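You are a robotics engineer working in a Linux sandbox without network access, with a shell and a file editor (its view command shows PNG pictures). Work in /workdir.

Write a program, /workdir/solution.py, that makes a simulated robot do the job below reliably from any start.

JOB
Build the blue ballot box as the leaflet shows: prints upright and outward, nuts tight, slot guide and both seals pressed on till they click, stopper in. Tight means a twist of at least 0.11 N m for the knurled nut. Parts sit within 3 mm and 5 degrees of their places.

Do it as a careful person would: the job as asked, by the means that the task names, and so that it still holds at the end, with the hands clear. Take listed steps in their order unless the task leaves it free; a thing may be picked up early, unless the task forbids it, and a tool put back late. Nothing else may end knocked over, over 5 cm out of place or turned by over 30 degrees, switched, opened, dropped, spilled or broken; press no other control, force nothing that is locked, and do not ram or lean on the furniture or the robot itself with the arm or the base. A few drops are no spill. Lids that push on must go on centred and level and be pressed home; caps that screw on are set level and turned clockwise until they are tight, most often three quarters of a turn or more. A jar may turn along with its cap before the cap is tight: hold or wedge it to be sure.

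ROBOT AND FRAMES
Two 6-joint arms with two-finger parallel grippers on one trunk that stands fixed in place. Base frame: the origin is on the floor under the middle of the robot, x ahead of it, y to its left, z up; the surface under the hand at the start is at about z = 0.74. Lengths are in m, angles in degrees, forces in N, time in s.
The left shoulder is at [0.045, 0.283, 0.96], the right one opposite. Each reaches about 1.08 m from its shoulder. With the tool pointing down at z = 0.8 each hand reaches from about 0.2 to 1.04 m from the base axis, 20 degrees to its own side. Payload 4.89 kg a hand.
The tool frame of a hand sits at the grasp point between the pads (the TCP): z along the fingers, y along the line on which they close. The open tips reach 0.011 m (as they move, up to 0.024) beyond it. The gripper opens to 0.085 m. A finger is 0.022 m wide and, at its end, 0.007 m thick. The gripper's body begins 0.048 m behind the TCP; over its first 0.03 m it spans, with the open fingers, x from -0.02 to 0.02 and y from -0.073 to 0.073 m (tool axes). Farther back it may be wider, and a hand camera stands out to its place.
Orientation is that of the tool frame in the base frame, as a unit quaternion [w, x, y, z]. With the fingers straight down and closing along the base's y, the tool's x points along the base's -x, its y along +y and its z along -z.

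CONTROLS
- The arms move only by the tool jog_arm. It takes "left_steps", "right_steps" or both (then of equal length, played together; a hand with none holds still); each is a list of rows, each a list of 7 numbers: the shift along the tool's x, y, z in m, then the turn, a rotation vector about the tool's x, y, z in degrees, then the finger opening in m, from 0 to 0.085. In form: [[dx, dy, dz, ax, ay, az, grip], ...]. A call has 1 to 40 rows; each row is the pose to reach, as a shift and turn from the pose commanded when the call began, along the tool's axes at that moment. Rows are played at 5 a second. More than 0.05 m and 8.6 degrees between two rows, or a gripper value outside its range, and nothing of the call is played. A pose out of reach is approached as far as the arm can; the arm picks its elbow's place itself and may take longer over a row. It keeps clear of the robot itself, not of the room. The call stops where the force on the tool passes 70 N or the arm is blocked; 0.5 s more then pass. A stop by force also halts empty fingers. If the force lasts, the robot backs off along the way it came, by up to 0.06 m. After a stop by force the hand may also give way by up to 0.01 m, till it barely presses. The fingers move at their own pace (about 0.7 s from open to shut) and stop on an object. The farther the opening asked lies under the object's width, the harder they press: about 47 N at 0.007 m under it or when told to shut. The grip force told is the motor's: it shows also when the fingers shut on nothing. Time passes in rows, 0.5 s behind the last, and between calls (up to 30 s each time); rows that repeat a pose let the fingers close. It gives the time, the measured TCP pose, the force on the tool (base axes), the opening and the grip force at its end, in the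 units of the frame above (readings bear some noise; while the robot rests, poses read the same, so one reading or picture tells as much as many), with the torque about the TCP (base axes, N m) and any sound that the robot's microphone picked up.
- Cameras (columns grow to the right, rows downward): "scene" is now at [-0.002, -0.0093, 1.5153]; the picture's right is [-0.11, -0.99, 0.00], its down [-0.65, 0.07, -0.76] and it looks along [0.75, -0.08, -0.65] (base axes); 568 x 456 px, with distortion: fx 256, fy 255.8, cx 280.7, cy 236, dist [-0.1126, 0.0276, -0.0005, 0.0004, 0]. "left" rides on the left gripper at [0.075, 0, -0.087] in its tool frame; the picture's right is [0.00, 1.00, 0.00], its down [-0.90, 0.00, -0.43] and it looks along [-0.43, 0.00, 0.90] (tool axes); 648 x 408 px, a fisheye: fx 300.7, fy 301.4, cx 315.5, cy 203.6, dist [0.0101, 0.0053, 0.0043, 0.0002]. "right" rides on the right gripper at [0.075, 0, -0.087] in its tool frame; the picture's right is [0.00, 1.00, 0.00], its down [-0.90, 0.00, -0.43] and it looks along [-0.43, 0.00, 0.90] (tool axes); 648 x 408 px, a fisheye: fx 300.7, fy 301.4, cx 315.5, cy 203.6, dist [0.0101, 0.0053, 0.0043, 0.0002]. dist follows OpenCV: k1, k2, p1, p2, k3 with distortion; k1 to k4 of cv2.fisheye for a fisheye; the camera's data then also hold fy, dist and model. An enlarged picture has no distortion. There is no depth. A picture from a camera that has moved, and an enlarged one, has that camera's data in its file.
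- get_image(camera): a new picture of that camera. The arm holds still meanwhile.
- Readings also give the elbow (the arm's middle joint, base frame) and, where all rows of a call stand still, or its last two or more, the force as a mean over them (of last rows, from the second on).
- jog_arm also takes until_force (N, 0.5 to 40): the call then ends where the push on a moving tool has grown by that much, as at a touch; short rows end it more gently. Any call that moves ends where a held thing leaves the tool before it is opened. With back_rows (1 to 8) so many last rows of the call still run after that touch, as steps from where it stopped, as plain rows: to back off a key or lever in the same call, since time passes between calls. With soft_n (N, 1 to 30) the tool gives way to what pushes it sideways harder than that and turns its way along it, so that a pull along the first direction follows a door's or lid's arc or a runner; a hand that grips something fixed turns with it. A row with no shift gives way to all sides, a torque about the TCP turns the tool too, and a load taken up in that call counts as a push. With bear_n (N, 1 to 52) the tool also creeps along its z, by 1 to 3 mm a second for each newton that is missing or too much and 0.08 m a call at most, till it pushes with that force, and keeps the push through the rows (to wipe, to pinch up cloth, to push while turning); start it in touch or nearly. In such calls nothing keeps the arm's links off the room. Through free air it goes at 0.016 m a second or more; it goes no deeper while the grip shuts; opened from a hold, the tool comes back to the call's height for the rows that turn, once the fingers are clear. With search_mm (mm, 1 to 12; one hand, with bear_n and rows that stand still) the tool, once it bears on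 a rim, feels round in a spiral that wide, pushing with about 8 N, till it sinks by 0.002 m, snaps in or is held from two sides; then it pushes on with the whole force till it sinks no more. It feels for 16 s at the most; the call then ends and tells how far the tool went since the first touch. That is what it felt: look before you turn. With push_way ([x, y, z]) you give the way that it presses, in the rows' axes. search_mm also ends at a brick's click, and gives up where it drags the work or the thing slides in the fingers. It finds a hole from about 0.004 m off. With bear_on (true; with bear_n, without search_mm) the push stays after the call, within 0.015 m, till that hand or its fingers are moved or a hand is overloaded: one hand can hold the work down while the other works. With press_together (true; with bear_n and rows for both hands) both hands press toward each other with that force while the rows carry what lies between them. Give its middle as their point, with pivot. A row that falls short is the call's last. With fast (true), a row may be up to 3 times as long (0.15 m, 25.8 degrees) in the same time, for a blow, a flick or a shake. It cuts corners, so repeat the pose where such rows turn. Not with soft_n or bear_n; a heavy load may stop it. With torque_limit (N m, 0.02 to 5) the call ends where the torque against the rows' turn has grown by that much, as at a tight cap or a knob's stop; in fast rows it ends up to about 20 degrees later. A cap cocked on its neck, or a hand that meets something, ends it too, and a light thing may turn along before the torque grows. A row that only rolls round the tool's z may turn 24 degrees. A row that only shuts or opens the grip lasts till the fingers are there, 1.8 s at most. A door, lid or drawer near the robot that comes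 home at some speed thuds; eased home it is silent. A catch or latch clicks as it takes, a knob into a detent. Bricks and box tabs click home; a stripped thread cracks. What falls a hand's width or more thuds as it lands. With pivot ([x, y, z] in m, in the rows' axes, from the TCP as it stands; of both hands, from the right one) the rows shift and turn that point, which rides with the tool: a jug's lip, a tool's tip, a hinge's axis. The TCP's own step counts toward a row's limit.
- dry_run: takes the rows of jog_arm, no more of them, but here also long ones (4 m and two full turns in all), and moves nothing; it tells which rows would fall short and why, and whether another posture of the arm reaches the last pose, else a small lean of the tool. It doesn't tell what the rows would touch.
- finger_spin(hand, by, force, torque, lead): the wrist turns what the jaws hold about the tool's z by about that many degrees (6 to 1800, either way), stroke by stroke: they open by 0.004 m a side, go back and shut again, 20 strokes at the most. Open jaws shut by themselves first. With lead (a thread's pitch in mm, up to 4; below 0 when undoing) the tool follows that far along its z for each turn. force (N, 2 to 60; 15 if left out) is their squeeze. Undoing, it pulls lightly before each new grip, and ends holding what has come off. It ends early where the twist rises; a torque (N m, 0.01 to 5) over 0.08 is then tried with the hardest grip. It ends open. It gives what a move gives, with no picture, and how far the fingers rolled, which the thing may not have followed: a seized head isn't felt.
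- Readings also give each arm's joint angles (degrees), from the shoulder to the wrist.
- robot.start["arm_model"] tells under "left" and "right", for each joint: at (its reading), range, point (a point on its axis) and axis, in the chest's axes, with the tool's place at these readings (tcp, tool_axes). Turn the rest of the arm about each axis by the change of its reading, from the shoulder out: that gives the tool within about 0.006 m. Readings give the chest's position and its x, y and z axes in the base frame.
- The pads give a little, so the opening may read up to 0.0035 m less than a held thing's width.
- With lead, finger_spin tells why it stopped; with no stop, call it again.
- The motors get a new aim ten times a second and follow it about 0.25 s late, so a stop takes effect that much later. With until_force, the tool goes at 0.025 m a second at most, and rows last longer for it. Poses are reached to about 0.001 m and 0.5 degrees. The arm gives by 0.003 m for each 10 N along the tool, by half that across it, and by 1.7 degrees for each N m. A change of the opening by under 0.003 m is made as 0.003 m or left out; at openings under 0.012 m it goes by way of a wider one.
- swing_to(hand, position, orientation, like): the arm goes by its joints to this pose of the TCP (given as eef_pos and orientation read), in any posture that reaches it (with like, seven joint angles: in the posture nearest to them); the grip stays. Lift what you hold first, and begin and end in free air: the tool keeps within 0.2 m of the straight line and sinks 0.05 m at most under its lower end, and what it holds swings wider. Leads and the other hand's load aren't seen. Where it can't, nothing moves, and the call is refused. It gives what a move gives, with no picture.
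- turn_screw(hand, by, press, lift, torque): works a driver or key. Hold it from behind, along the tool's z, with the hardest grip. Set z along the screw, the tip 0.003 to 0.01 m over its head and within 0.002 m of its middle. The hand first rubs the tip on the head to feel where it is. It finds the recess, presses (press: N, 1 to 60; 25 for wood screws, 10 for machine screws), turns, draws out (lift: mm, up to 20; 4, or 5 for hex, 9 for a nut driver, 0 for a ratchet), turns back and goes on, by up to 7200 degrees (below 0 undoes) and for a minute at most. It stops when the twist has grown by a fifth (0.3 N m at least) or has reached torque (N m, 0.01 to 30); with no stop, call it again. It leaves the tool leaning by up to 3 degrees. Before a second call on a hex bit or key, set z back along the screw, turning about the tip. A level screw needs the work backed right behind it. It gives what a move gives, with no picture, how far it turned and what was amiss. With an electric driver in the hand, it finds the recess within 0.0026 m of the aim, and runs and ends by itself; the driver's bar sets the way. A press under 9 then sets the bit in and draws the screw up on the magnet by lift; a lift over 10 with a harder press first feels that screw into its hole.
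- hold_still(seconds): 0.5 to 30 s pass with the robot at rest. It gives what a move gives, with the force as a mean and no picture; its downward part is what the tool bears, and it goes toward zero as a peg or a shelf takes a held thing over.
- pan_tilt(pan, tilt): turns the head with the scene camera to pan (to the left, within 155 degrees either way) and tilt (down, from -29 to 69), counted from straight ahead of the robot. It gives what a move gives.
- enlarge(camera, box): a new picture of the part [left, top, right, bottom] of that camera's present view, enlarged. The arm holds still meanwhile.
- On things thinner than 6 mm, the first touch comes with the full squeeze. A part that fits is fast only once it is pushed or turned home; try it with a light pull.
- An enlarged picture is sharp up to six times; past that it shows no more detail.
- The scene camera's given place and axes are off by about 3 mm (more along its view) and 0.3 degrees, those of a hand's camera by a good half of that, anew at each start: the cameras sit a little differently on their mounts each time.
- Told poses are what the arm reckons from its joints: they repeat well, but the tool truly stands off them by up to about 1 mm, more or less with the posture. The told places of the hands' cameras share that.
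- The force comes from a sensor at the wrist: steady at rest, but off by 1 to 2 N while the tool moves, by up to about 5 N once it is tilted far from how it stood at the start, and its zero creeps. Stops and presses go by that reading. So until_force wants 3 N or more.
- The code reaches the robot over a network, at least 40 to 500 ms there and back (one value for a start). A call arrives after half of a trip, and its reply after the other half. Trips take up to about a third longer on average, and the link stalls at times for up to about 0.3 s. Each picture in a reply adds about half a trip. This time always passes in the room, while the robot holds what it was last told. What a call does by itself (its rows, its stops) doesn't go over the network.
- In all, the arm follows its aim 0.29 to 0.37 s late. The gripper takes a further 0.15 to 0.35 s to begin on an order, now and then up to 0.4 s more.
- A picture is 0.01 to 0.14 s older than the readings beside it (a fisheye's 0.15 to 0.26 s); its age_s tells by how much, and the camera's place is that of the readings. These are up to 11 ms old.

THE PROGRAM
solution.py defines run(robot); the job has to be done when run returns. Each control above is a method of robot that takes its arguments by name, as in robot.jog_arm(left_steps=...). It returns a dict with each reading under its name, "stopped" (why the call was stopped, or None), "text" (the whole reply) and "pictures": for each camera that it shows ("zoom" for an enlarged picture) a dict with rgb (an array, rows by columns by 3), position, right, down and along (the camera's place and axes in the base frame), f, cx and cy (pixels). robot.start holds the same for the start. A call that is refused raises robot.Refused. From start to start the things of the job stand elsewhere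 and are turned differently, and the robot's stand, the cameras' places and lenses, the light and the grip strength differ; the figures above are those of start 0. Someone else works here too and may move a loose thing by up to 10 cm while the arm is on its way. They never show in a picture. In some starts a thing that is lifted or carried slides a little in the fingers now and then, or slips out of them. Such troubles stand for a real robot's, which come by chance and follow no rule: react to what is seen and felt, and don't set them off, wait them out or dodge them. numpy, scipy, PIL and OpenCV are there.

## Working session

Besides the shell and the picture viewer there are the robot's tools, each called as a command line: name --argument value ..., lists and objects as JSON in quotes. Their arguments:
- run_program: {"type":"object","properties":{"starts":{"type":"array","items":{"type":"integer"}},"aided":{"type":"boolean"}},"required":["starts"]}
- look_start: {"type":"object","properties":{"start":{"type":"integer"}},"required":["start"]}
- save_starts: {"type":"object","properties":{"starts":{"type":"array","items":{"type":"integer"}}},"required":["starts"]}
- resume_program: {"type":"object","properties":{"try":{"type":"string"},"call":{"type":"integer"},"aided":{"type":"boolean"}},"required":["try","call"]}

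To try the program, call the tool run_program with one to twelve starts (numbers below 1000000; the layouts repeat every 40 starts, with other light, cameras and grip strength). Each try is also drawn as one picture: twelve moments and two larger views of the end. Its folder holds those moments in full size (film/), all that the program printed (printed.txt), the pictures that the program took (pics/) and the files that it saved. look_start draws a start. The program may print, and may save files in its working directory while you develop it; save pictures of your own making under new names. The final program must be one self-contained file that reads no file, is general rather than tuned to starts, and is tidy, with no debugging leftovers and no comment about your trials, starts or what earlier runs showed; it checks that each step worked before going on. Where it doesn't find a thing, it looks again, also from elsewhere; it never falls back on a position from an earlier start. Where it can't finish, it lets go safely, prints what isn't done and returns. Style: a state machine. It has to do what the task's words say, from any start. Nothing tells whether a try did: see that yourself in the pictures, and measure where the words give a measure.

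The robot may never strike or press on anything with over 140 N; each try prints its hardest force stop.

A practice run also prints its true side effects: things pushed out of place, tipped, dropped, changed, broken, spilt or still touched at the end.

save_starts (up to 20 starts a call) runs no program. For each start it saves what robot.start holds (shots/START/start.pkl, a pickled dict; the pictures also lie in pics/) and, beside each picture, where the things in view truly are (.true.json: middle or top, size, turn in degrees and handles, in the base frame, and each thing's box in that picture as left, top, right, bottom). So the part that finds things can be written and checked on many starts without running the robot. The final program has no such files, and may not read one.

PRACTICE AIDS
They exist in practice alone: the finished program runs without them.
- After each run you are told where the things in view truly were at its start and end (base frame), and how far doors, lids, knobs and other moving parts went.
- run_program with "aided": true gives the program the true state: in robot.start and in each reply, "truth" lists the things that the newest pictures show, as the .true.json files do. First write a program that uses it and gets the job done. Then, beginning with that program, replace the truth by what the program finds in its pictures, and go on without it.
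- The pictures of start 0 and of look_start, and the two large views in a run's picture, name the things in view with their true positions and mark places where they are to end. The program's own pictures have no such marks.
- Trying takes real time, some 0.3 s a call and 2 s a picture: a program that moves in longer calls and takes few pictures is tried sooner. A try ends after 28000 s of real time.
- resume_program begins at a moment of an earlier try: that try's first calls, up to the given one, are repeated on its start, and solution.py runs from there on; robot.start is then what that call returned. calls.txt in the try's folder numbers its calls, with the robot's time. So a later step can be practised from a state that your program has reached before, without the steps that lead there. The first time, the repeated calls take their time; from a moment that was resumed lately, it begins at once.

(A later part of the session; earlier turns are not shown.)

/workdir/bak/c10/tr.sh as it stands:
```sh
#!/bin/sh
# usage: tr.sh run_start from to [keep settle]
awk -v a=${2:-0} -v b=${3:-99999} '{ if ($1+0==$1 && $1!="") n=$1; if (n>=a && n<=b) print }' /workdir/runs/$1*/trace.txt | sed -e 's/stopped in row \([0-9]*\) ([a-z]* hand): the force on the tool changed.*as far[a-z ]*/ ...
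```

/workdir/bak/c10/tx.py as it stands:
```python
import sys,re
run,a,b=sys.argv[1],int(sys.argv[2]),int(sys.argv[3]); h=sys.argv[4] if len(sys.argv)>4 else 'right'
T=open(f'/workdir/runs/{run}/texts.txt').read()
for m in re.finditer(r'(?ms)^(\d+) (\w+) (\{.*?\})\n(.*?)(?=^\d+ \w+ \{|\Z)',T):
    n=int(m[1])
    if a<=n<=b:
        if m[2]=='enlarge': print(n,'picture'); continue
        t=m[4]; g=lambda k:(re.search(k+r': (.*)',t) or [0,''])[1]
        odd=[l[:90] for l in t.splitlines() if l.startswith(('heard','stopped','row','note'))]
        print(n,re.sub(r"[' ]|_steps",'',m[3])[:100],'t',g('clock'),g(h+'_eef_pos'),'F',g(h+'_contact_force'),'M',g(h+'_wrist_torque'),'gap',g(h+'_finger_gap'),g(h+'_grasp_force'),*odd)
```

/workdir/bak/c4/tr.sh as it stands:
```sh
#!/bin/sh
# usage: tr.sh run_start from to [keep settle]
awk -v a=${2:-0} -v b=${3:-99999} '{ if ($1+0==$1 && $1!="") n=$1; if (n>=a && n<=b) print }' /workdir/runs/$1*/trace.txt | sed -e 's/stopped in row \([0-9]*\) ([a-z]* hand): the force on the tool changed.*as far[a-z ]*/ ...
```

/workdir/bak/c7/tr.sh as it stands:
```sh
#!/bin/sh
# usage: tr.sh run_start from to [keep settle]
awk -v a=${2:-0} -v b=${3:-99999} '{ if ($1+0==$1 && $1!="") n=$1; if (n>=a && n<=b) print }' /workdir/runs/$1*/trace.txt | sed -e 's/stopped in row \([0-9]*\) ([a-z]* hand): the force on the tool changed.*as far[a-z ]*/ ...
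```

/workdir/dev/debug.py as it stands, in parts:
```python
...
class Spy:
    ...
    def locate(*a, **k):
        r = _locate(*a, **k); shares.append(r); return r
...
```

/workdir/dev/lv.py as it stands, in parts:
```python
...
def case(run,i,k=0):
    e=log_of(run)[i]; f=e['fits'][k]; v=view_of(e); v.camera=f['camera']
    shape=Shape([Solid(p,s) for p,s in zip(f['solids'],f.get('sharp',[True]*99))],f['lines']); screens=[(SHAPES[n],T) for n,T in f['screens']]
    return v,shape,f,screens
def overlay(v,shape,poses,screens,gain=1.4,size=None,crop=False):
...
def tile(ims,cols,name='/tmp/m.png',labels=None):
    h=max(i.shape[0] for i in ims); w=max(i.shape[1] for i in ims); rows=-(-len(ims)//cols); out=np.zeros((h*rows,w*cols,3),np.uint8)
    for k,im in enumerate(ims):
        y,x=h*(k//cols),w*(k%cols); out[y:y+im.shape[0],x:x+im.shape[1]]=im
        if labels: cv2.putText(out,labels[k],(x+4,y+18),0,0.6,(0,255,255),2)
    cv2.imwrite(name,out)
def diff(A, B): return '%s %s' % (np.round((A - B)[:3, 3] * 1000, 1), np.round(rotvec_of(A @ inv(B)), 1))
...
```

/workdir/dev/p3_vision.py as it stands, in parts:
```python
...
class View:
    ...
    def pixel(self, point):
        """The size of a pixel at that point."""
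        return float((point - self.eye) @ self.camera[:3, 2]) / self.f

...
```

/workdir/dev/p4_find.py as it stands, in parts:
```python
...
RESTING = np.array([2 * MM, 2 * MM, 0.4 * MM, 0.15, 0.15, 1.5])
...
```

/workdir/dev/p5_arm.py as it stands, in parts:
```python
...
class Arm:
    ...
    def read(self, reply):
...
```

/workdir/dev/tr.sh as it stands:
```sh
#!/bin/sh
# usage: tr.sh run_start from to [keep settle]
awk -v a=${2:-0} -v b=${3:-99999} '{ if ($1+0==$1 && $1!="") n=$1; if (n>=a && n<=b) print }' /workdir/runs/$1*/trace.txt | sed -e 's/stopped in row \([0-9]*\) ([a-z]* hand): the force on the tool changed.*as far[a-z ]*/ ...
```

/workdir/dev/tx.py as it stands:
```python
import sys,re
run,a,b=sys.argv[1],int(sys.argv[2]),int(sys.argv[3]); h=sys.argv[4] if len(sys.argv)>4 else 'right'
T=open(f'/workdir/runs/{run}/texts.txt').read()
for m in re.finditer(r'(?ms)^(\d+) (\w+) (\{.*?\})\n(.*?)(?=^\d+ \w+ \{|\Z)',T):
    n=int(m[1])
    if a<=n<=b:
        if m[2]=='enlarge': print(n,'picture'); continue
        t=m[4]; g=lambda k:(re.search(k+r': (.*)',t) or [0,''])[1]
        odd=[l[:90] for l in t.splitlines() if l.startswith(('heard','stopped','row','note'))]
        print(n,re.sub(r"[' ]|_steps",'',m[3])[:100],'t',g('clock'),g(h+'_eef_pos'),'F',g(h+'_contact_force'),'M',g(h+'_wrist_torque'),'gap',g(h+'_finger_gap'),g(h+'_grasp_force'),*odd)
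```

View /tmp/m.png

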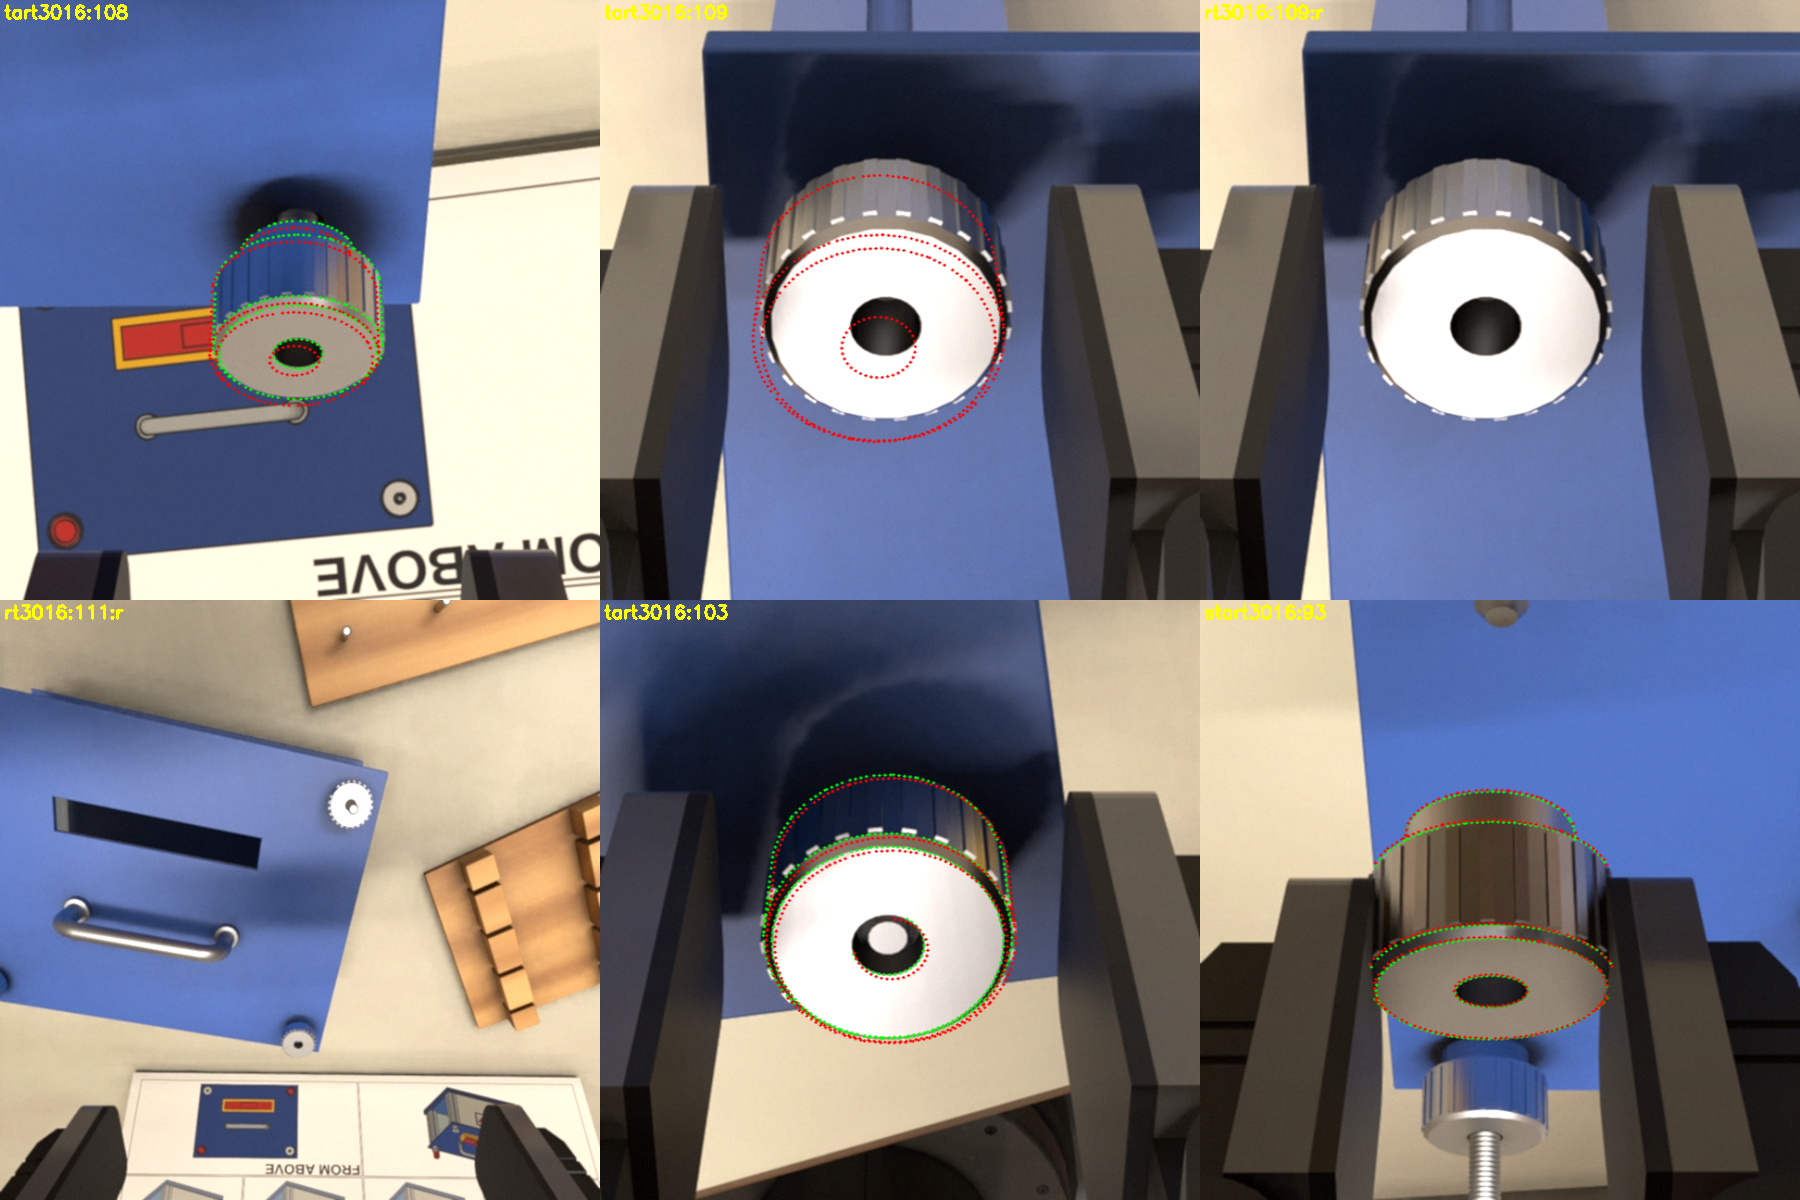

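```bash
cd /workdir && export OMP_NUM_THREADS=1 && python3 - <<'E'
import sys; sys.argv=['x']
exec(open('/workdir/dev/lv.py').read())
ims=[]
for i in (109,108):
    v,shape,f,scr=case('036_start3016',i)
    print(v.faint, v.pixel(f['prior'][:3,3]), [(diff(p,f['prior']),round(s,2)) for p,s in f['fits']])
    ims.append(overlay(v,shape,[f['fits'][0][0]],scr,gain=1,size=600))
    for z in (1,2,4):
        for tilt in (1,6):
            p,s=locate([v],shape,f['prior'],RESTING*[1,1,z,tilt,tilt,0.01],scr); print(z,tilt,diff(p,f['prior']),round(s,2))
    ims.append(overlay(v,shape,[p],scr,gain=1,size=600))
tile(ims[:3],3)
E
python3 dev/tx.py 036_start3016 370 410 | cut -c1-150 | grep -v picture
```

```text
0.9 7.878984255002735e-05 [('[ 1.5 -1.  -0.6] [ 0. -0.  0.]', 0.39), ('[ 1.6 -0.5 -0.4] [ 0. -0.  0.]', 0.39)]
1 1 [ 1.5 -1.  -0.6] [ 0. -0.  0.] 0.39
1 6 [ 1.7 -1.  -0.8] [-0.3 -1.9  0. ] 0.47
2 1 [-0.4 -0.5 -3.2] [-0.  -0.1  0. ] 0.77
2 6 [-0.2 -0.6 -3. ] [-0.2 -0.5 -0. ] 0.79
4 1 [-0.5 -0.5 -3.3] [-0. -0.  0.] 0.77
4 6 [-0.4 -0.5 -3.3] [-0.2 -0.2 -0. ] 0.76
0.9 0.00011100040382083649 [('[-0.5  0.5 -0.5] [-0.  0. -0.]', 0.61), ('[-0.5  0.5 -0.6] [-0.  0. -0.]', 0.61)]
1 1 [-0.5  0.5 -0.5] [-0.  0. -0.] 0.61
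1 6 [-0.   0.4 -1. ] [-0.1  0.4  0. ] 0.81
2 1 [ 0.8  0.3 -1.7] [-0.   0.1 -0. ] 0.84
2 6 [ 0.6  0.3 -1.6] [-0.1  0.4 -0. ] 0.83
4 1 [ 1.   0.2 -1.8] [-0.   0.1  0. ] 0.84
4 6 [ 0.7  0.3 -1.7] [-0.1  0.4 -0. ] 0.84
370 {right:(15,[0.0,0.0,0.0007,0.0,0.0,-40.0,0.017]),torque_limit:0.2} t 880.1 [0.726, -0.2807, 0.8944] F [-0.2, 1.0, 0.0] M [-0.07, 0.01, -0.01] gap 
371 {right:(15,[0.0,0.0,0.0,0.0,0.0,40.0,0.028])} t 884.1 [0.7261, -0.2808, 0.8945] F [0.0, 0.3, -0.4] M [-0.06, -0.02, -0.02] gap 0.0281 0.1
373 {right:(15,[0.0,0.0,0.0007,0.0,0.0,-40.0,0.017]),torque_limit:0.2} t 890.8 [0.726, -0.2807, 0.8938] F [0.2, 0.2, 0.0] M [-0.04, 0.01, 0.0] gap 0.0
374 {right:(15,[0.0,0.0,0.0,0.0,0.0,40.0,0.028])} t 894.8 [0.7259, -0.281, 0.8937] F [-0.2, 0.2, -0.7] M [-0.04, -0.03, -0.01] gap 0.0281 0.1
376 {right:(15,[0.0,0.0,0.0007,0.0,0.0,-40.0,0.017]),torque_limit:0.2} t 901.1 [0.7257, -0.2808, 0.8928] F [-0.6, 0.4, -0.3] M [0.02, -0.07, -0.01] ga
377 {right:(15,[0.0,0.0,0.0,0.0,0.0,40.0,0.028])} t 905.3 [0.7258, -0.281, 0.8932] F [-0.4, 0.8, -0.3] M [-0.12, -0.05, -0.01] gap 0.0281 0.0
379 {right:(15,[0.0,0.0,0.0007,0.0,0.0,-40.0,0.017]),torque_limit:0.2} t 911.4 [0.7258, -0.2808, 0.8925] F [0.5, 1.4, -0.4] M [-0.16, 0.01, -0.02] gap
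380 {right:(15,[0.0,0.0,0.0,0.0,0.0,40.0,0.028])} t 915.6 [0.7258, -0.2805, 0.8924] F [-0.1, 0.4, 0.1] M [-0.06, -0.04, -0.02] gap 0.0281 0.1
382 {right:(15,[0.0,0.0,0.0007,0.0,0.0,-40.0,0.017]),torque_limit:0.2} t 921.8 [0.726, -0.281, 0.8916] F [-0.7, 0.3, -0.1] M [-0.09, -0.13, 0.05] gap 
383 {right:(14,[0.0,0.0,0.0,-0.0,-0.0,70.0909,0.028])} t 925.6 [0.7258, -0.2809, 0.8918] F [0.0, 0.8, -0.2] M [-0.11, -0.01, -0.03] gap 0.0283 0.1
385 {right:(5,[0.0,0.0,0.0,0.0,-0.0,90.0,0.028])} t 929.2 [0.726, -0.2811, 0.8921] F [-0.5, 0.2, -0.1] M [-0.04, -0.08, -0.02] gap 0.0283 0.0
386 {hand:right,by:360,lead:0.8,torque:0.16} t 942.0 [0.7259, -0.281, 0.8923] F [-0.2, 0.7, -0.2] M [-0.1, -0.03, -0.03] gap 0.0304 0.1 stopped: the t
387 {right:(2,[0.0,0.0,0.0,0.0,0.0,0.0,0.0384])} t 943.5 [0.7259, -0.281, 0.8923] F [-0.2, 0.7, -0.2] M [-0.1, -0.02, -0.03] gap 0.0384 0.1
388 {right:(6,[0.0,0.0,-0.07,0.0,0.0,0.0,0.0384])} t 945.3 [0.7265, -0.281, 0.9624] F [0.0, 0.6, -0.6] M [-0.1, -0.02, -0.05] gap 0.0384 0.2
389 {right:(13,[-0.0361,0.1102,0.1315,13.7689,-28.1197,52.3003,0.0335])} t 949.0 [0.6583, -0.1866, 0.8307] F [1.1, 1.5, -0.7] M [-0.19, 0.05, -0.12] g
391 {right:(10,[-0.0001,0.0006,0.0711,0.0058,0.0928,-0.0034,0.0335]),until_force:6} t 953.4 [0.6943, -0.186, 0.769] F [0.9, 0.7, -0.5] M [-0.11, 0.07,
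392 {right:(2,[0.0,0.0,0.0,0.0,0.0,0.0,0.0])} t 955.0 [0.6943, -0.1859, 0.7691] F [0.8, 0.8, -0.4] M [-0.11, 0.08, -0.06] gap 0.0184 46.8
393 {right:(5,[-0.0125,-0.0,-0.0217,0.0,0.0,0.0,0.0])} t 956.7 [0.6943, -0.186, 0.7938] F [0.7, 1.4, -1.3] M [-0.18, 0.01, -0.13] gap 0.0184 47.0
394 {right:(15,[-0.23,0.0599,-0.0241,5.4422,0.0189,9.3527,0.0])} t 960.3 [0.8815, -0.1265, 0.9293] F [1.1, 1.1, -0.7] M [-0.15, 0.09, -0.11] gap 0.018
398 {right:(5,[0.0106,-0.0017,0.0162,0.1711,-0.023,0.4708,0.0])} t 963.9 [0.8798, -0.1281, 0.9105] F [1.6, 0.8, -0.9] M [-0.09, 0.14, -0.08] gap 0.018
399 {right:(2,[-0.0001,0.0003,0.0003,0.0,0.0,0.0,0.0])} t 965.0 [0.8812, -0.1275, 0.9101] F [1.3, 1.2, -0.8] M [-0.15, 0.1, -0.12] gap 0.0184 46.4
400 {right:(2,[0.0005,-0.0003,-0.0004,0.0,0.0,0.0,0.0])} t 966.0 [0.88, -0.1283, 0.9104] F [0.8, 1.1, -0.8] M [-0.13, 0.05, -0.12] gap 0.0184 46.8
401 {right:(2,[0.0,0.0004,0.0001,0.0,0.0,0.0,0.0])} t 967.0 [0.8802, -0.1274, 0.91] F [1.2, 0.8, -0.8] M [-0.11, 0.09, -0.09] gap 0.0184 46.9
402 {right:(12,[0.0048,-0.0,0.0083,0.0,0.0,0.0,0.0]),until_force:10} t 970.0 [0.8812, -0.1277, 0.9011] F [4.9, 0.4, 0.9] M [-0.14, 0.05, -0.1] gap 0.0
403 {right:(7,[0.0035,-0.0,0.0061,0.0,0.0,0.0,0.0]),until_force:12} t 972.1 [0.881, -0.1274, 0.8975] F [4.0, 0.3, 6.1] M [-0.19, 0.09, -0.09] gap 0.01
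404 {right:(2,[0.0,0.0,0.0,0.0,0.0,0.0,0.0264])} t 974.0 [0.881, -0.1274, 0.8975] F [1.0, 1.1, -0.6] M [-0.14, 0.06, -0.1] gap 0.0264 0.0
405 {right:(6,[-0.0,0.0,-0.07,0.0,0.0,0.0,0.0264])} t 975.8 [0.8459, -0.1207, 0.9544] F [1.0, 0.9, -0.9] M [-0.11, 0.03, -0.1] gap 0.0264 0.1
407 {right:(6,[-0.0255,0.0001,0.04,0.453,29.9134,1.6262,0.028])} t 979.1 [0.8872, -0.1289, 0.9321] F [0.2, 0.7, -0.9] M [-0.09, 0.04, -0.01] gap 0.026
408 {right:(8,[0.0,0.0,0.035,0.0,0.0,0.0,0.028]),until_force:6} t 981.3 [0.8871, -0.1291, 0.8976] F [0.1, 0.5, -0.3] M [-0.07, 0.0, 0.0] gap 0.0264 0.
409 {right:(9,[0.0,0.0,0.0,0.0,0.0,176.3903,0.028])} t 983.8 [0.8865, -0.1288, 0.8962] F [-0.1, 0.5, -0.6] M [-0.08, -0.01, -0.01] gap 0.0264 0.0
```

View /tmp/m.png

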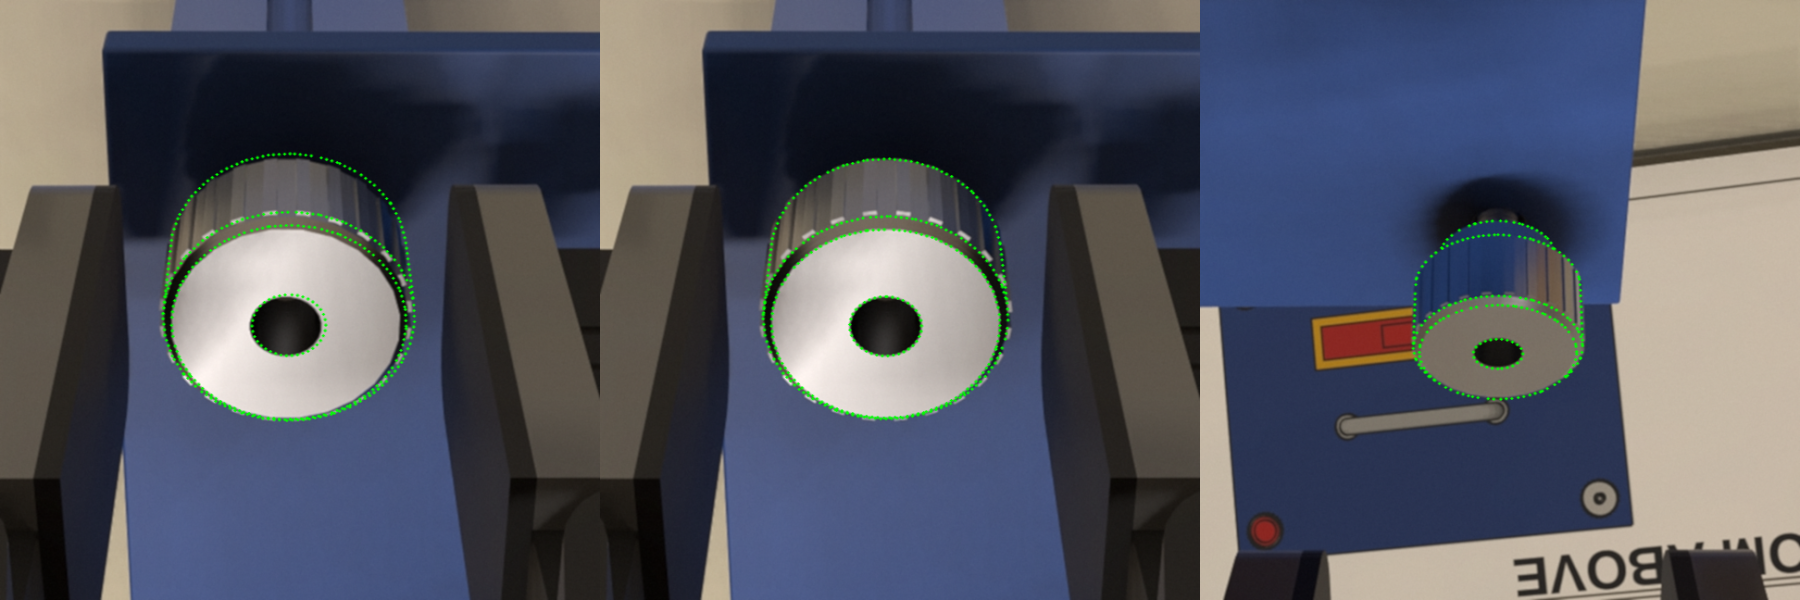

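```bash
cd /workdir && for r in runs/03[456]*; do echo -n "${r:13} "; grep "screw_down ->" $r/trace.txt | awk '{printf "%.1f ", ($7-0.864)*1000}'; echo -n " | "; grep "calibrate -> right" $r/trace.txt | tail -1 | cut -d'>' -f2- | tr -s ' ' | cut -c1-40; done; grep -h -A12 "torque_limit" runs/036_start3016/texts.txt | grep -o "right_finger_gap: [0-9.]*" | sort | uniq -c | head -20; cat dev/tx.py
```

```text
t2018 -0.2 -0.1 -0.4 -0.4  |  right 0.90 [-0.2 2.4 2. ] [-0.1 -0. -0.
t2027 -1.1 -1.0 -1.2 -1.3  |  right 0.95 [-0. -0.4 0.9] [-0. 0. 0.]
t2028 0.8 0.8 0.9 0.6  |  right 0.92 [ 1.2 -0.3 -3. ] [ 0. -0. 0.
t2029 0.0 0.0 -0.2 0.1  |  right 0.93 [0. 1.8 3.9] [ 0. 0. -0.]
t2030 -0.4 -0.2 -0.4 -0.2  |  right 0.91 [ 1.9 0.8 -1.6] [-0.1 -0. 0.
t2031 -0.5 -0.6 -0.8 -0.6  |  right 0.91 [ 1.8 0.8 -3. ] [-0.1 0. 0. 
t2032 0.2 0.0 0.3 0.1  |  right 0.93 [0.4 1. 0.9] [-0. -0. -0.]
t2033 -0.1 -0.1 -0.5 -0.5  |  right 0.91 [ 4.3 1.8 -1.7] [ 0. 0. -0.]
t2034 0.1 0.2 0.1 0.0  |  right 0.93 [ 0.8 -1.1 -0.2] [-0.1 0. 0.
t2035 -0.3 -0.2 -0.4 -0.3  |  right 0.92 [2.4 1. 3.9] [ 0.1 0.1 -0.2]
t2037 0.4 0.3 0.3 0.5  |  right 0.93 [1.5 2.1 3.1] [-0.1 -0. 0. ]
t2038 0.3 0.2 0.2 0.2  |  right 0.90 [1.4 2.5 1.7] [ 0. -0. -0.1]
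t3000 0.6 0.3 0.5 0.7  |  right 0.91 [ 1.4 2.5 -1.7] [-0. -0. 0.]
t3001 -0.1 -0.3 -0.2 0.1  |  right 0.92 [ 2.8 2.4 -4.7] [-0.1 -0. 0.
t3002 0.1 0.2 0.1 0.1  |  right 0.90 [-0.2 0.1 1.7] [ 0.1 -0. -0.
t3003 0.1 0.1 0.1 0.1  |  right 0.96 [ 1.2 0.9 -1. ] [-0.1 0. 0.1
t3004 0.2 0.6 0.1 0.0  |  right 0.92 [-0.3 1.1 3.1] [-0. 0. 0.]
t3005 0.7 0.8 0.9 0.9  |  right 0.91 [ 0.4 -1.1 1.8] [-0.1 -0. 0.
t3006 -0.4 -0.6 -0.6 -0.6  |  right 0.90 [0.3 2.3 0.6] [-0.1 0. 0.1]
t3007 0.9 1.1 1.0 0.5  |  right 0.96 [-0.8 0.9 1.5] [-0.1 -0. 0. 
t3008 -0.4 -0.4 -0.3 -0.2  |  right 0.93 [-0.9 2.5 2.6] [-0.1 -0. 0.1
t3009 -0.5 -0.4 -0.6 -0.3  |  right 0.92 [-0.5 1.8 4.7] [-0.1 0. -0. 
t3010 0.0 0.2 0.1 0.1  |  right 0.90 [ 0.3 0.1 -2.2] [-0. -0. 0.]
t3011 0.0 -0.2  |  right 0.93 [ 2.1 0.8 -0.4] [-0.1 0. 0. 
t3012 -0.2 -0.5 -0.2 -0.4  |  right 0.96 [2. 1.4 2.2] [ 0. -0. -0.1]
t3013 -0.9 -0.7 -0.7 -0.7  |  right 0.91 [1.8 0.6 1.1] [-0.2 0. 0.1]
t3014 -0.3 -0.3 -0.4 -0.5  |  right 0.96 [1.4 1. 0.2] [-0.2 -0. 0. ]
t3015 0.2 0.2 -0.1 0.0  |  right 0.92 [ 2.4 -0.8 -2.3] [-0. 0. -0.
t3016 -1.6 -1.1 -0.9  |  right 0.91 [0.4 1. 0.6] [-0.1 0. 0. ]
t3017 -0.3 -0.1 0.0 -0.1  |  right 0.91 [ 2. -0.5 -0.6] [ 0. 0. -0.]
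t3019 -0.3 -0.7 -0.4 -0.7  |  right 0.95 [0.2 1.3 0.4] [-0.2 -0. 0.1]
t3020 -0.1 0.0 -0.2 -0.1  |  right 0.91 [-0.4 0.3 2.2] [ 0. 0. -0.]
t3021 0.1 0.3 0.2 0.1  |  right 0.93 [0.2 0.1 2.2] [-0.1 -0. 0. ]
t3022 -0.4 -0.6 -0.4  |  right 0.94 [1.2 0.5 2.4] [-0.1 -0. 0. ]
t3036 0.8 0.9 0.8 0.8  |  right 0.93 [ 1.1 0.8 -0.1] [ 0.1 -0. -0
t3039 0.5 0.1 0.2 0.5  |  right 0.91 [0.9 1.2 0.3] [-0.1 -0. 0.1]
import sys,re
run,a,b=sys.argv[1],int(sys.argv[2]),int(sys.argv[3]); h=sys.argv[4] if len(sys.argv)>4 else 'right'
T=open(f'/workdir/runs/{run}/texts.txt').read()
for m in re.finditer(r'(?ms)^(\d+) (\w+) (\{.*?\})\n(.*?)(?=^\d+ \w+ \{|\Z)',T):
    n=int(m[1])
    if a<=n<=b:
        if m[2]=='enlarge': print(n,'picture'); continue
        t=m[4]; g=lambda k:(re.search(k+r': (.*)',t) or [0,''])[1]
        odd=[l[:90] for l in t.splitlines() if l.startswith(('heard','stopped','row','note'))]
        print(n,re.sub(r"[' ]|_steps",'',m[3])[:100],'t',g('clock'),g(h+'_eef_pos'),'F',g(h+'_contact_force'),'M',g(h+'_wrist_torque'),'gap',g(h+'_finger_gap'),g(h+'_grasp_force'),*odd)
```

```bash
cd /workdir && for r in runs/036*; do python3 dev/tx.py ${r:5} 0 999 | grep torque_limit | grep -o "gap [0-9.]*"; done | sort | uniq -c | tr -s ' \n' ' '; echo; n=296; dev/tr.sh 036_start3022 290 345;  python3 dev/tx.py 036_start3022 294 298 | cut -c1-250
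```

```text
 67 gap 0.0183 62 gap 0.0184 96 gap 0.0185 16 gap 0.0187 9 gap 0.0188 2 gap 0.0189 11 gap 0.0191 8 gap 0.0192 1 gap 0.0193 11 gap 0.0195 5 gap 0.0196 8 gap 0.0197 14 gap 0.0199 12 gap 0.02 
 290 739.6 screw_down -> 0.7147 -0.0065 0.8636 yaw 37.84 lean 0.00
 290 739.6 == NUTS wall 1381 cpu 161
 290 739.6 stand_by right nut at 0.6889 -0.2620 0.7399 yaw 0.00 lean 0.00 tilt 9 spare 14
 292 743.3 see v81 nut [0.84, 0.84] [1.3 -0.4 -0.4] [-0. 0. 0.]
 294 750.7 pinch -> gap 0.0184
 296 754.2 ! right heard: thud; row 5 (right hand): the held thing left the tool [-0.5 0.5 0. ] z 0.9345 gap 0.0
 296 754.2 TROUBLE the nut has left the fingers | check_load < arrive < travel < go < align < fit < fit_next < step
 296 754.2 == RECOVER wall 1397 cpu 163
 298 757.8 find_again nut
 298 757.8 hunt nut [0.6905 -0.2623]
 300 760.4 fallen nut ['v82'] hints 1 0.14 0.6710 -0.0514 0.7464 yaw 2.19 lean 87.70 cpu 19.9
 302 783.2 fallen nut ['v83'] hints 1 0.08 0.6507 -0.1654 0.7355 yaw -0.22 lean 19.69 cpu 19.2
 304 806.2 fallen nut ['v84'] hints 1 0.22 0.7766 -0.1474 0.8702 yaw -6.00 lean 59.03 cpu 17.0
 304 806.2 inspect nut 0.7766 -0.1474 0.8702 yaw -6.00 lean 59.03
 311 835.6 fallen nut ['v85', 'v86', 'v87'] hints 1 0.00 0.7859 -0.1460 0.8727 yaw -4.12 lean 85.03 cpu 7.5
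 311 835.6 inspect -> None
 311 835.6 fallen nut ['v84'] hints 1 0.26 0.7801 -0.1195 0.8699 yaw -6.01 lean 59.05 cpu 17.0
 311 835.6 inspect nut 0.7801 -0.1195 0.8699 yaw -6.01 lean 59.05
 318 873.4 fallen nut ['v88', 'v89', 'v90'] hints 1 -0.00 0.7895 -0.1073 0.8858 yaw 0.18 lean 84.71 cpu 7.1
 318 873.4 inspect -> None
 320 883.1 fallen nut ['v91'] hints 1 0.19 0.8011 -0.2682 0.7460 yaw -20.75 lean 59.01 cpu 22.4
 320 883.1 inspect nut 0.8011 -0.2682 0.7460 yaw -20.75 lean 59.01
 327 917.5 fallen nut ['v92', 'v93', 'v94'] hints 1 0.03 0.8156 -0.2723 0.7479 yaw -54.60 lean 91.38 cpu 6.6
 327 917.5 inspect -> None
 327 917.5 fallen nut ['v91'] hints 1 0.04 0.6610 -0.1875 0.7498 yaw -69.04 lean 90.00 cpu 21.8
 329 949.7 fallen nut ['v95'] hints 1 0.17 0.6846 -0.1813 0.7501 yaw 147.04 lean 88.76 cpu 19.9
 329 949.7 inspect nut 0.6846 -0.1813 0.7501 yaw 147.04 lean 88.76
 334 979.6 TROUBLE the right hand has no free way | go < close_looks < inspect < hunt < find_again < recover < step
 334 979.6 == RECOVER wall 1757 cpu 323
 338 987.1 == NUTS wall 1873 cpu 374
 338 987.1 stand_by right nut at 0.7309 -0.3802 0.7399 yaw 0.00 lean 0.00 tilt 0 spare 14
 340 1020.2 see v99 nut [0.84, 0.84] [1.2 -0.6 -0.5] [-0. 0. 0.]
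 342 1027.3 pinch -> gap 0.0199
 345 1032.5 see v100 top [0.95] [-0.8 0.8 0.2] [0. 0.1 0.6]
294 {right:(2,[0.0,0.0,0.0,0.0,0.0,0.0,0.0])} t 750.7 [0.6891, -0.2639, 0.7695] F [-0.9, 0.3, 0.1] M [0.0, -0.12, -0.05] gap 0.0184 44.5
295 {right:(5,[-0.0043,0.0,-0.0246,0.0,0.0,0.0,0.0])} t 752.5 [0.6892, -0.264, 0.7946] F [-0.2, 0.5, -0.8] M [-0.02, -0.07, -0.05] gap 0.0184 45.0
296 {right:(14,[-0.1614,-0.0475,-0.1244,9.1465,-0.0781,51.3623,0.0])} t 754.2 [0.6891, -0.2636, 0.9345] F [-0.5, 0.5, 0.0] M [-0.02, -0.11, -0.06] gap 0.0 36.4 heard: thud stopped in row 5 (right hand): the held thing left the tool; the commanded pos
297 {right:(2,[0.0,0.0,0.0,0.0,0.0,0.0,0.013])} t 755.8 [0.6893, -0.2637, 0.9344] F [-0.3, 0.4, -0.1] M [-0.01, -0.07, -0.07] gap 0.0127 0.0
298 {right:(6,[0.0,0.0,-0.07,0.0,0.0,0.0,0.013])} t 757.8 [0.6802, -0.2724, 1.003] F [0.3, 0.3, -0.5] M [0.02, 0.0, -0.05] gap 0.0127 0.0
```

View /workdir/runs/036_start3022/film.png

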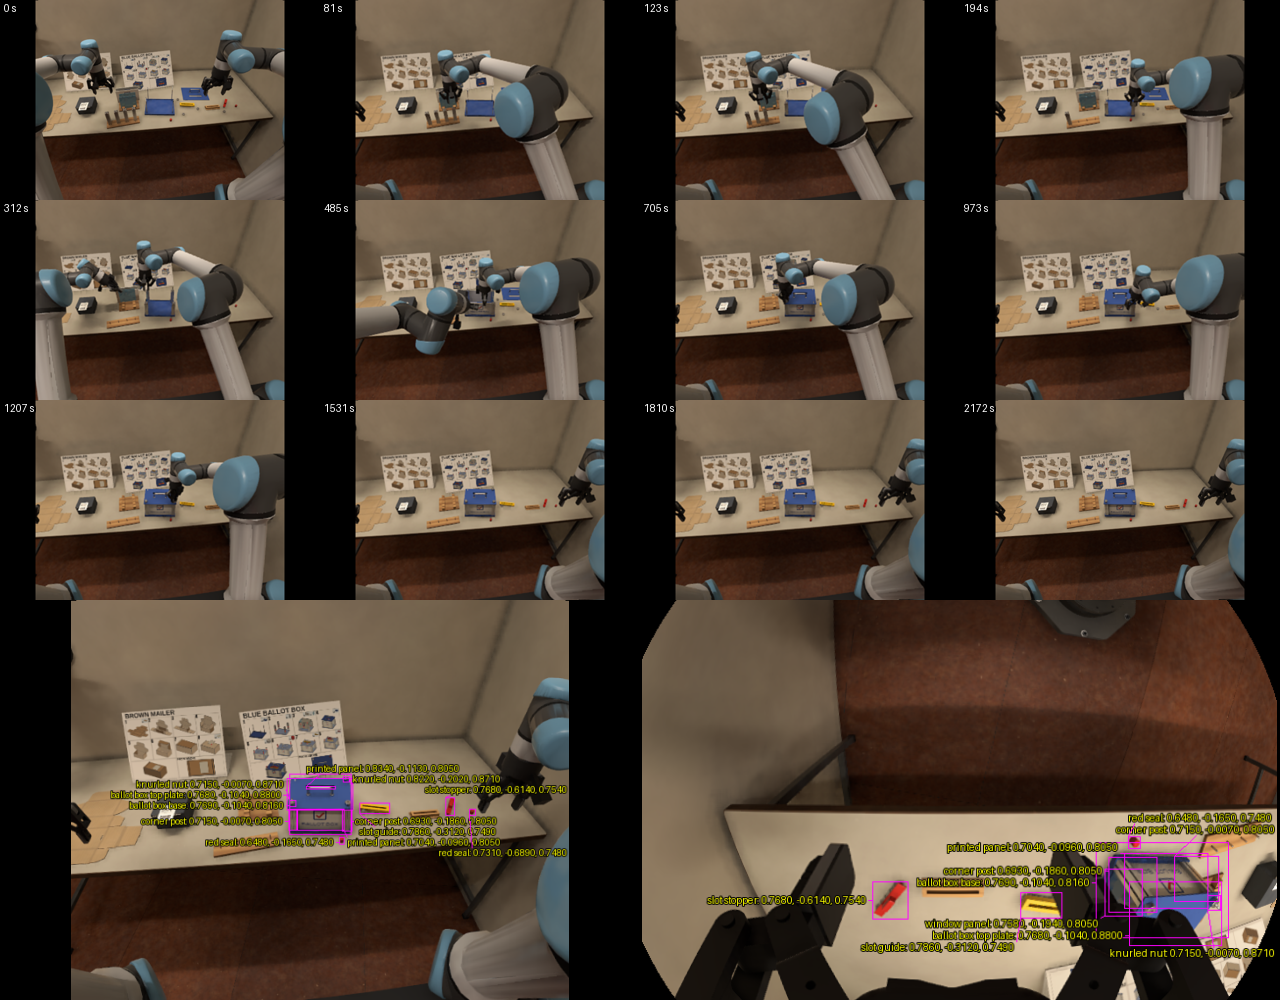

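```bash
cd /workdir && export OMP_NUM_THREADS=1 && python3 dev/lv.py 036_start3022:82:r 036_start3022:83:r 036_start3022:84:r 036_start3022:91:r 036_start3022:92:r 036_start3022:95:r; dev/tr.sh 036_start3022 380 580 | grep fallen | cut -c1-120 | awk '{ $1="";$2="";$3="";$4=""; print }' | cut -c1-100
```

```text
    ['v125'] hints 0 0.15 0.8007 -0.2685 0.7467 yaw -20.90 lean 62.78 cpu 26.0
    ['v126'] hints 0 0.17 0.8020 -0.2710 0.7464 yaw -13.38 lean 59.00 cpu 22.7
    ['v127', 'v128', 'v129'] hints 1 0.06 0.8165 -0.2724 0.7555 yaw -10.63 lean 104.22 cpu 7.4
    ['v126'] hints 0 0.22 0.6503 -0.1690 0.7376 yaw -0.69 lean 6.58 cpu 21.1
    ['v130', 'v131', 'v132'] hints 1 0.03 0.6478 -0.1603 0.7270 yaw -2.54 lean 14.47 cpu 7.0
    ['v133'] hints 0 0.17 0.8510 -0.0831 0.7463 yaw -6.00 lean 59.03 cpu 19.3
    ['v134', 'v135', 'v136'] hints 1 -0.01 0.8672 -0.0312 0.7304 yaw -85.91 lean 49.07 cpu 6.8
    ['v133'] hints 0 0.17 0.8510 -0.0831 0.7463 yaw -6.00 lean 59.03 cpu 18.1
    ['v137', 'v138', 'v139'] hints 1 -0.01 0.8664 -0.0322 0.7272 yaw 0.16 lean 16.18 cpu 7.3
    ['v140'] hints 0 0.12 0.7780 -0.1159 0.8699 yaw -6.01 lean 59.05 cpu 22.9
    ['v141'] hints 0 0.09 0.8882 0.1403 0.7522 yaw 16.78 lean 58.65 cpu 13.0
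    ['v142'] hints 0 0.07 0.8862 0.0737 0.7508 yaw -178.88 lean 120.94 cpu 19.5
    ['v143'] hints 0 0.05 0.7675 -0.2689 0.7400 yaw -0.00 lean 0.00 cpu 20.2
    ['v144'] hints 0 0.08 0.7588 -0.0609 0.8660 yaw -176.14 lean 129.25 cpu 11.0
    ['v145'] hints 0 0.09 0.7804 -0.3755 0.7498 yaw -105.63 lean 90.00 cpu 18.3
    ['v146'] hints 0 0.26 0.8038 0.4293 0.7457 yaw 88.50 lean 59.01 cpu 16.7
    ['v147', 'v148', 'v149'] hints 1 0.00 0.8145 0.4653 0.7353 yaw -0.21 lean 33.03 cpu 7.0
    ['v146'] hints 0 0.20 0.7739 0.4286 0.7465 yaw 88.50 lean 59.01 cpu 16.8
    ['v150', 'v151', 'v152'] hints 1 -0.00 0.7742 0.4554 0.7732 yaw 86.05 lean 98.50 cpu 7.0
    ['v153'] hints 0 0.15 0.9025 0.3854 0.7566 yaw 145.71 lean 89.37 cpu 13.4
    ['v154'] hints 0 0.04 0.7471 -0.5688 0.7542 yaw -15.99 lean 153.67 cpu 20.7
    ['v155'] hints 0 0.12 0.7341 -0.6968 0.7351 yaw -1.00 lean 11.81 cpu 18.0
    ['v156'] hints 0 0.05 0.6747 -0.1189 0.7498 yaw 172.99 lean 90.00 cpu 18.6
    ['v157'] hints 0 0.09 0.8603 0.1420 0.7620 yaw -180.00 lean 180.00 cpu 10.2
    ['v158'] hints 0 0.19 0.7433 0.0216 0.7462 yaw -87.13 lean 59.00 cpu 14.5
    ['v159', 'v160', 'v161'] hints 1 -0.00 0.7115 0.0116 0.7450 yaw -103.03 lean 47.29 cpu 5.1
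    ['v158'] hints 0 0.19 0.7433 0.0216 0.7462 yaw -87.13 lean 59.00 cpu 14.3
    ['v162', 'v163', 'v164'] hints 1 -0.00 0.7453 0.0189 0.7361 yaw -4.63 lean 47.07 cpu 5.6
    ['v165'] hints 0 0.07 0.6832 -0.1958 0.7498 yaw 0.29 lean 90.00 cpu 16.8
    ['v166'] hints 0 0.06 0.8493 0.0069 0.7513 yaw 69.92 lean 114.14 cpu 9.1
    ['v167'] hints 0 0.07 0.7717 -0.3874 0.7461 yaw 73.75 lean 59.00 cpu 14.5
    ['v168'] hints 0 0.40 0.7648 0.4766 0.7666 yaw 84.98 lean 106.48 cpu 13.0
    ['v169', 'v170', 'v171'] hints 1 0.02 0.7782 0.4823 0.7493 yaw 177.80 lean 89.99 cpu 6.0
    ['v168'] hints 0 0.27 0.7437 0.4469 0.7461 yaw -101.88 lean 59.02 cpu 12.4
    ['v172', 'v173', 'v174'] hints 1 -0.00 0.7431 0.4569 0.7432 yaw -104.82 lean 54.68 cpu 6.4
    ['v175'] hints 0 0.16 0.8972 0.4677 0.7462 yaw -94.50 lean 59.02 cpu 9.3
    ['v176', 'v177', 'v178'] hints 1 -0.00 0.8882 0.4664 0.7541 yaw 0.00 lean 179.99 cpu 6.5
    ['v175'] hints 0 0.08 0.8956 0.3843 0.7532 yaw 85.50 lean 120.95 cpu 9.0
    ['v179'] hints 0 0.11 0.7320 -0.6946 0.7400 yaw 0.00 lean 0.00 cpu 18.0
    ['v180'] hints 0 0.20 0.7384 -0.6917 0.7498 yaw 63.29 lean 90.00 cpu 15.2
    ['v181', 'v182', 'v183'] hints 1 -0.00 0.7293 -0.6876 0.7410 yaw -0.00 lean 0.02 cpu 6.3
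    ['v180'] hints 0 0.22 0.8062 -0.6443 0.7412 yaw 179.13 lean 15.62 cpu 15.2
    ['v184', 'v185', 'v186'] hints 1 0.03 0.7971 -0.6344 0.7436 yaw 148.03 lean 90.69 cpu 7.0
```

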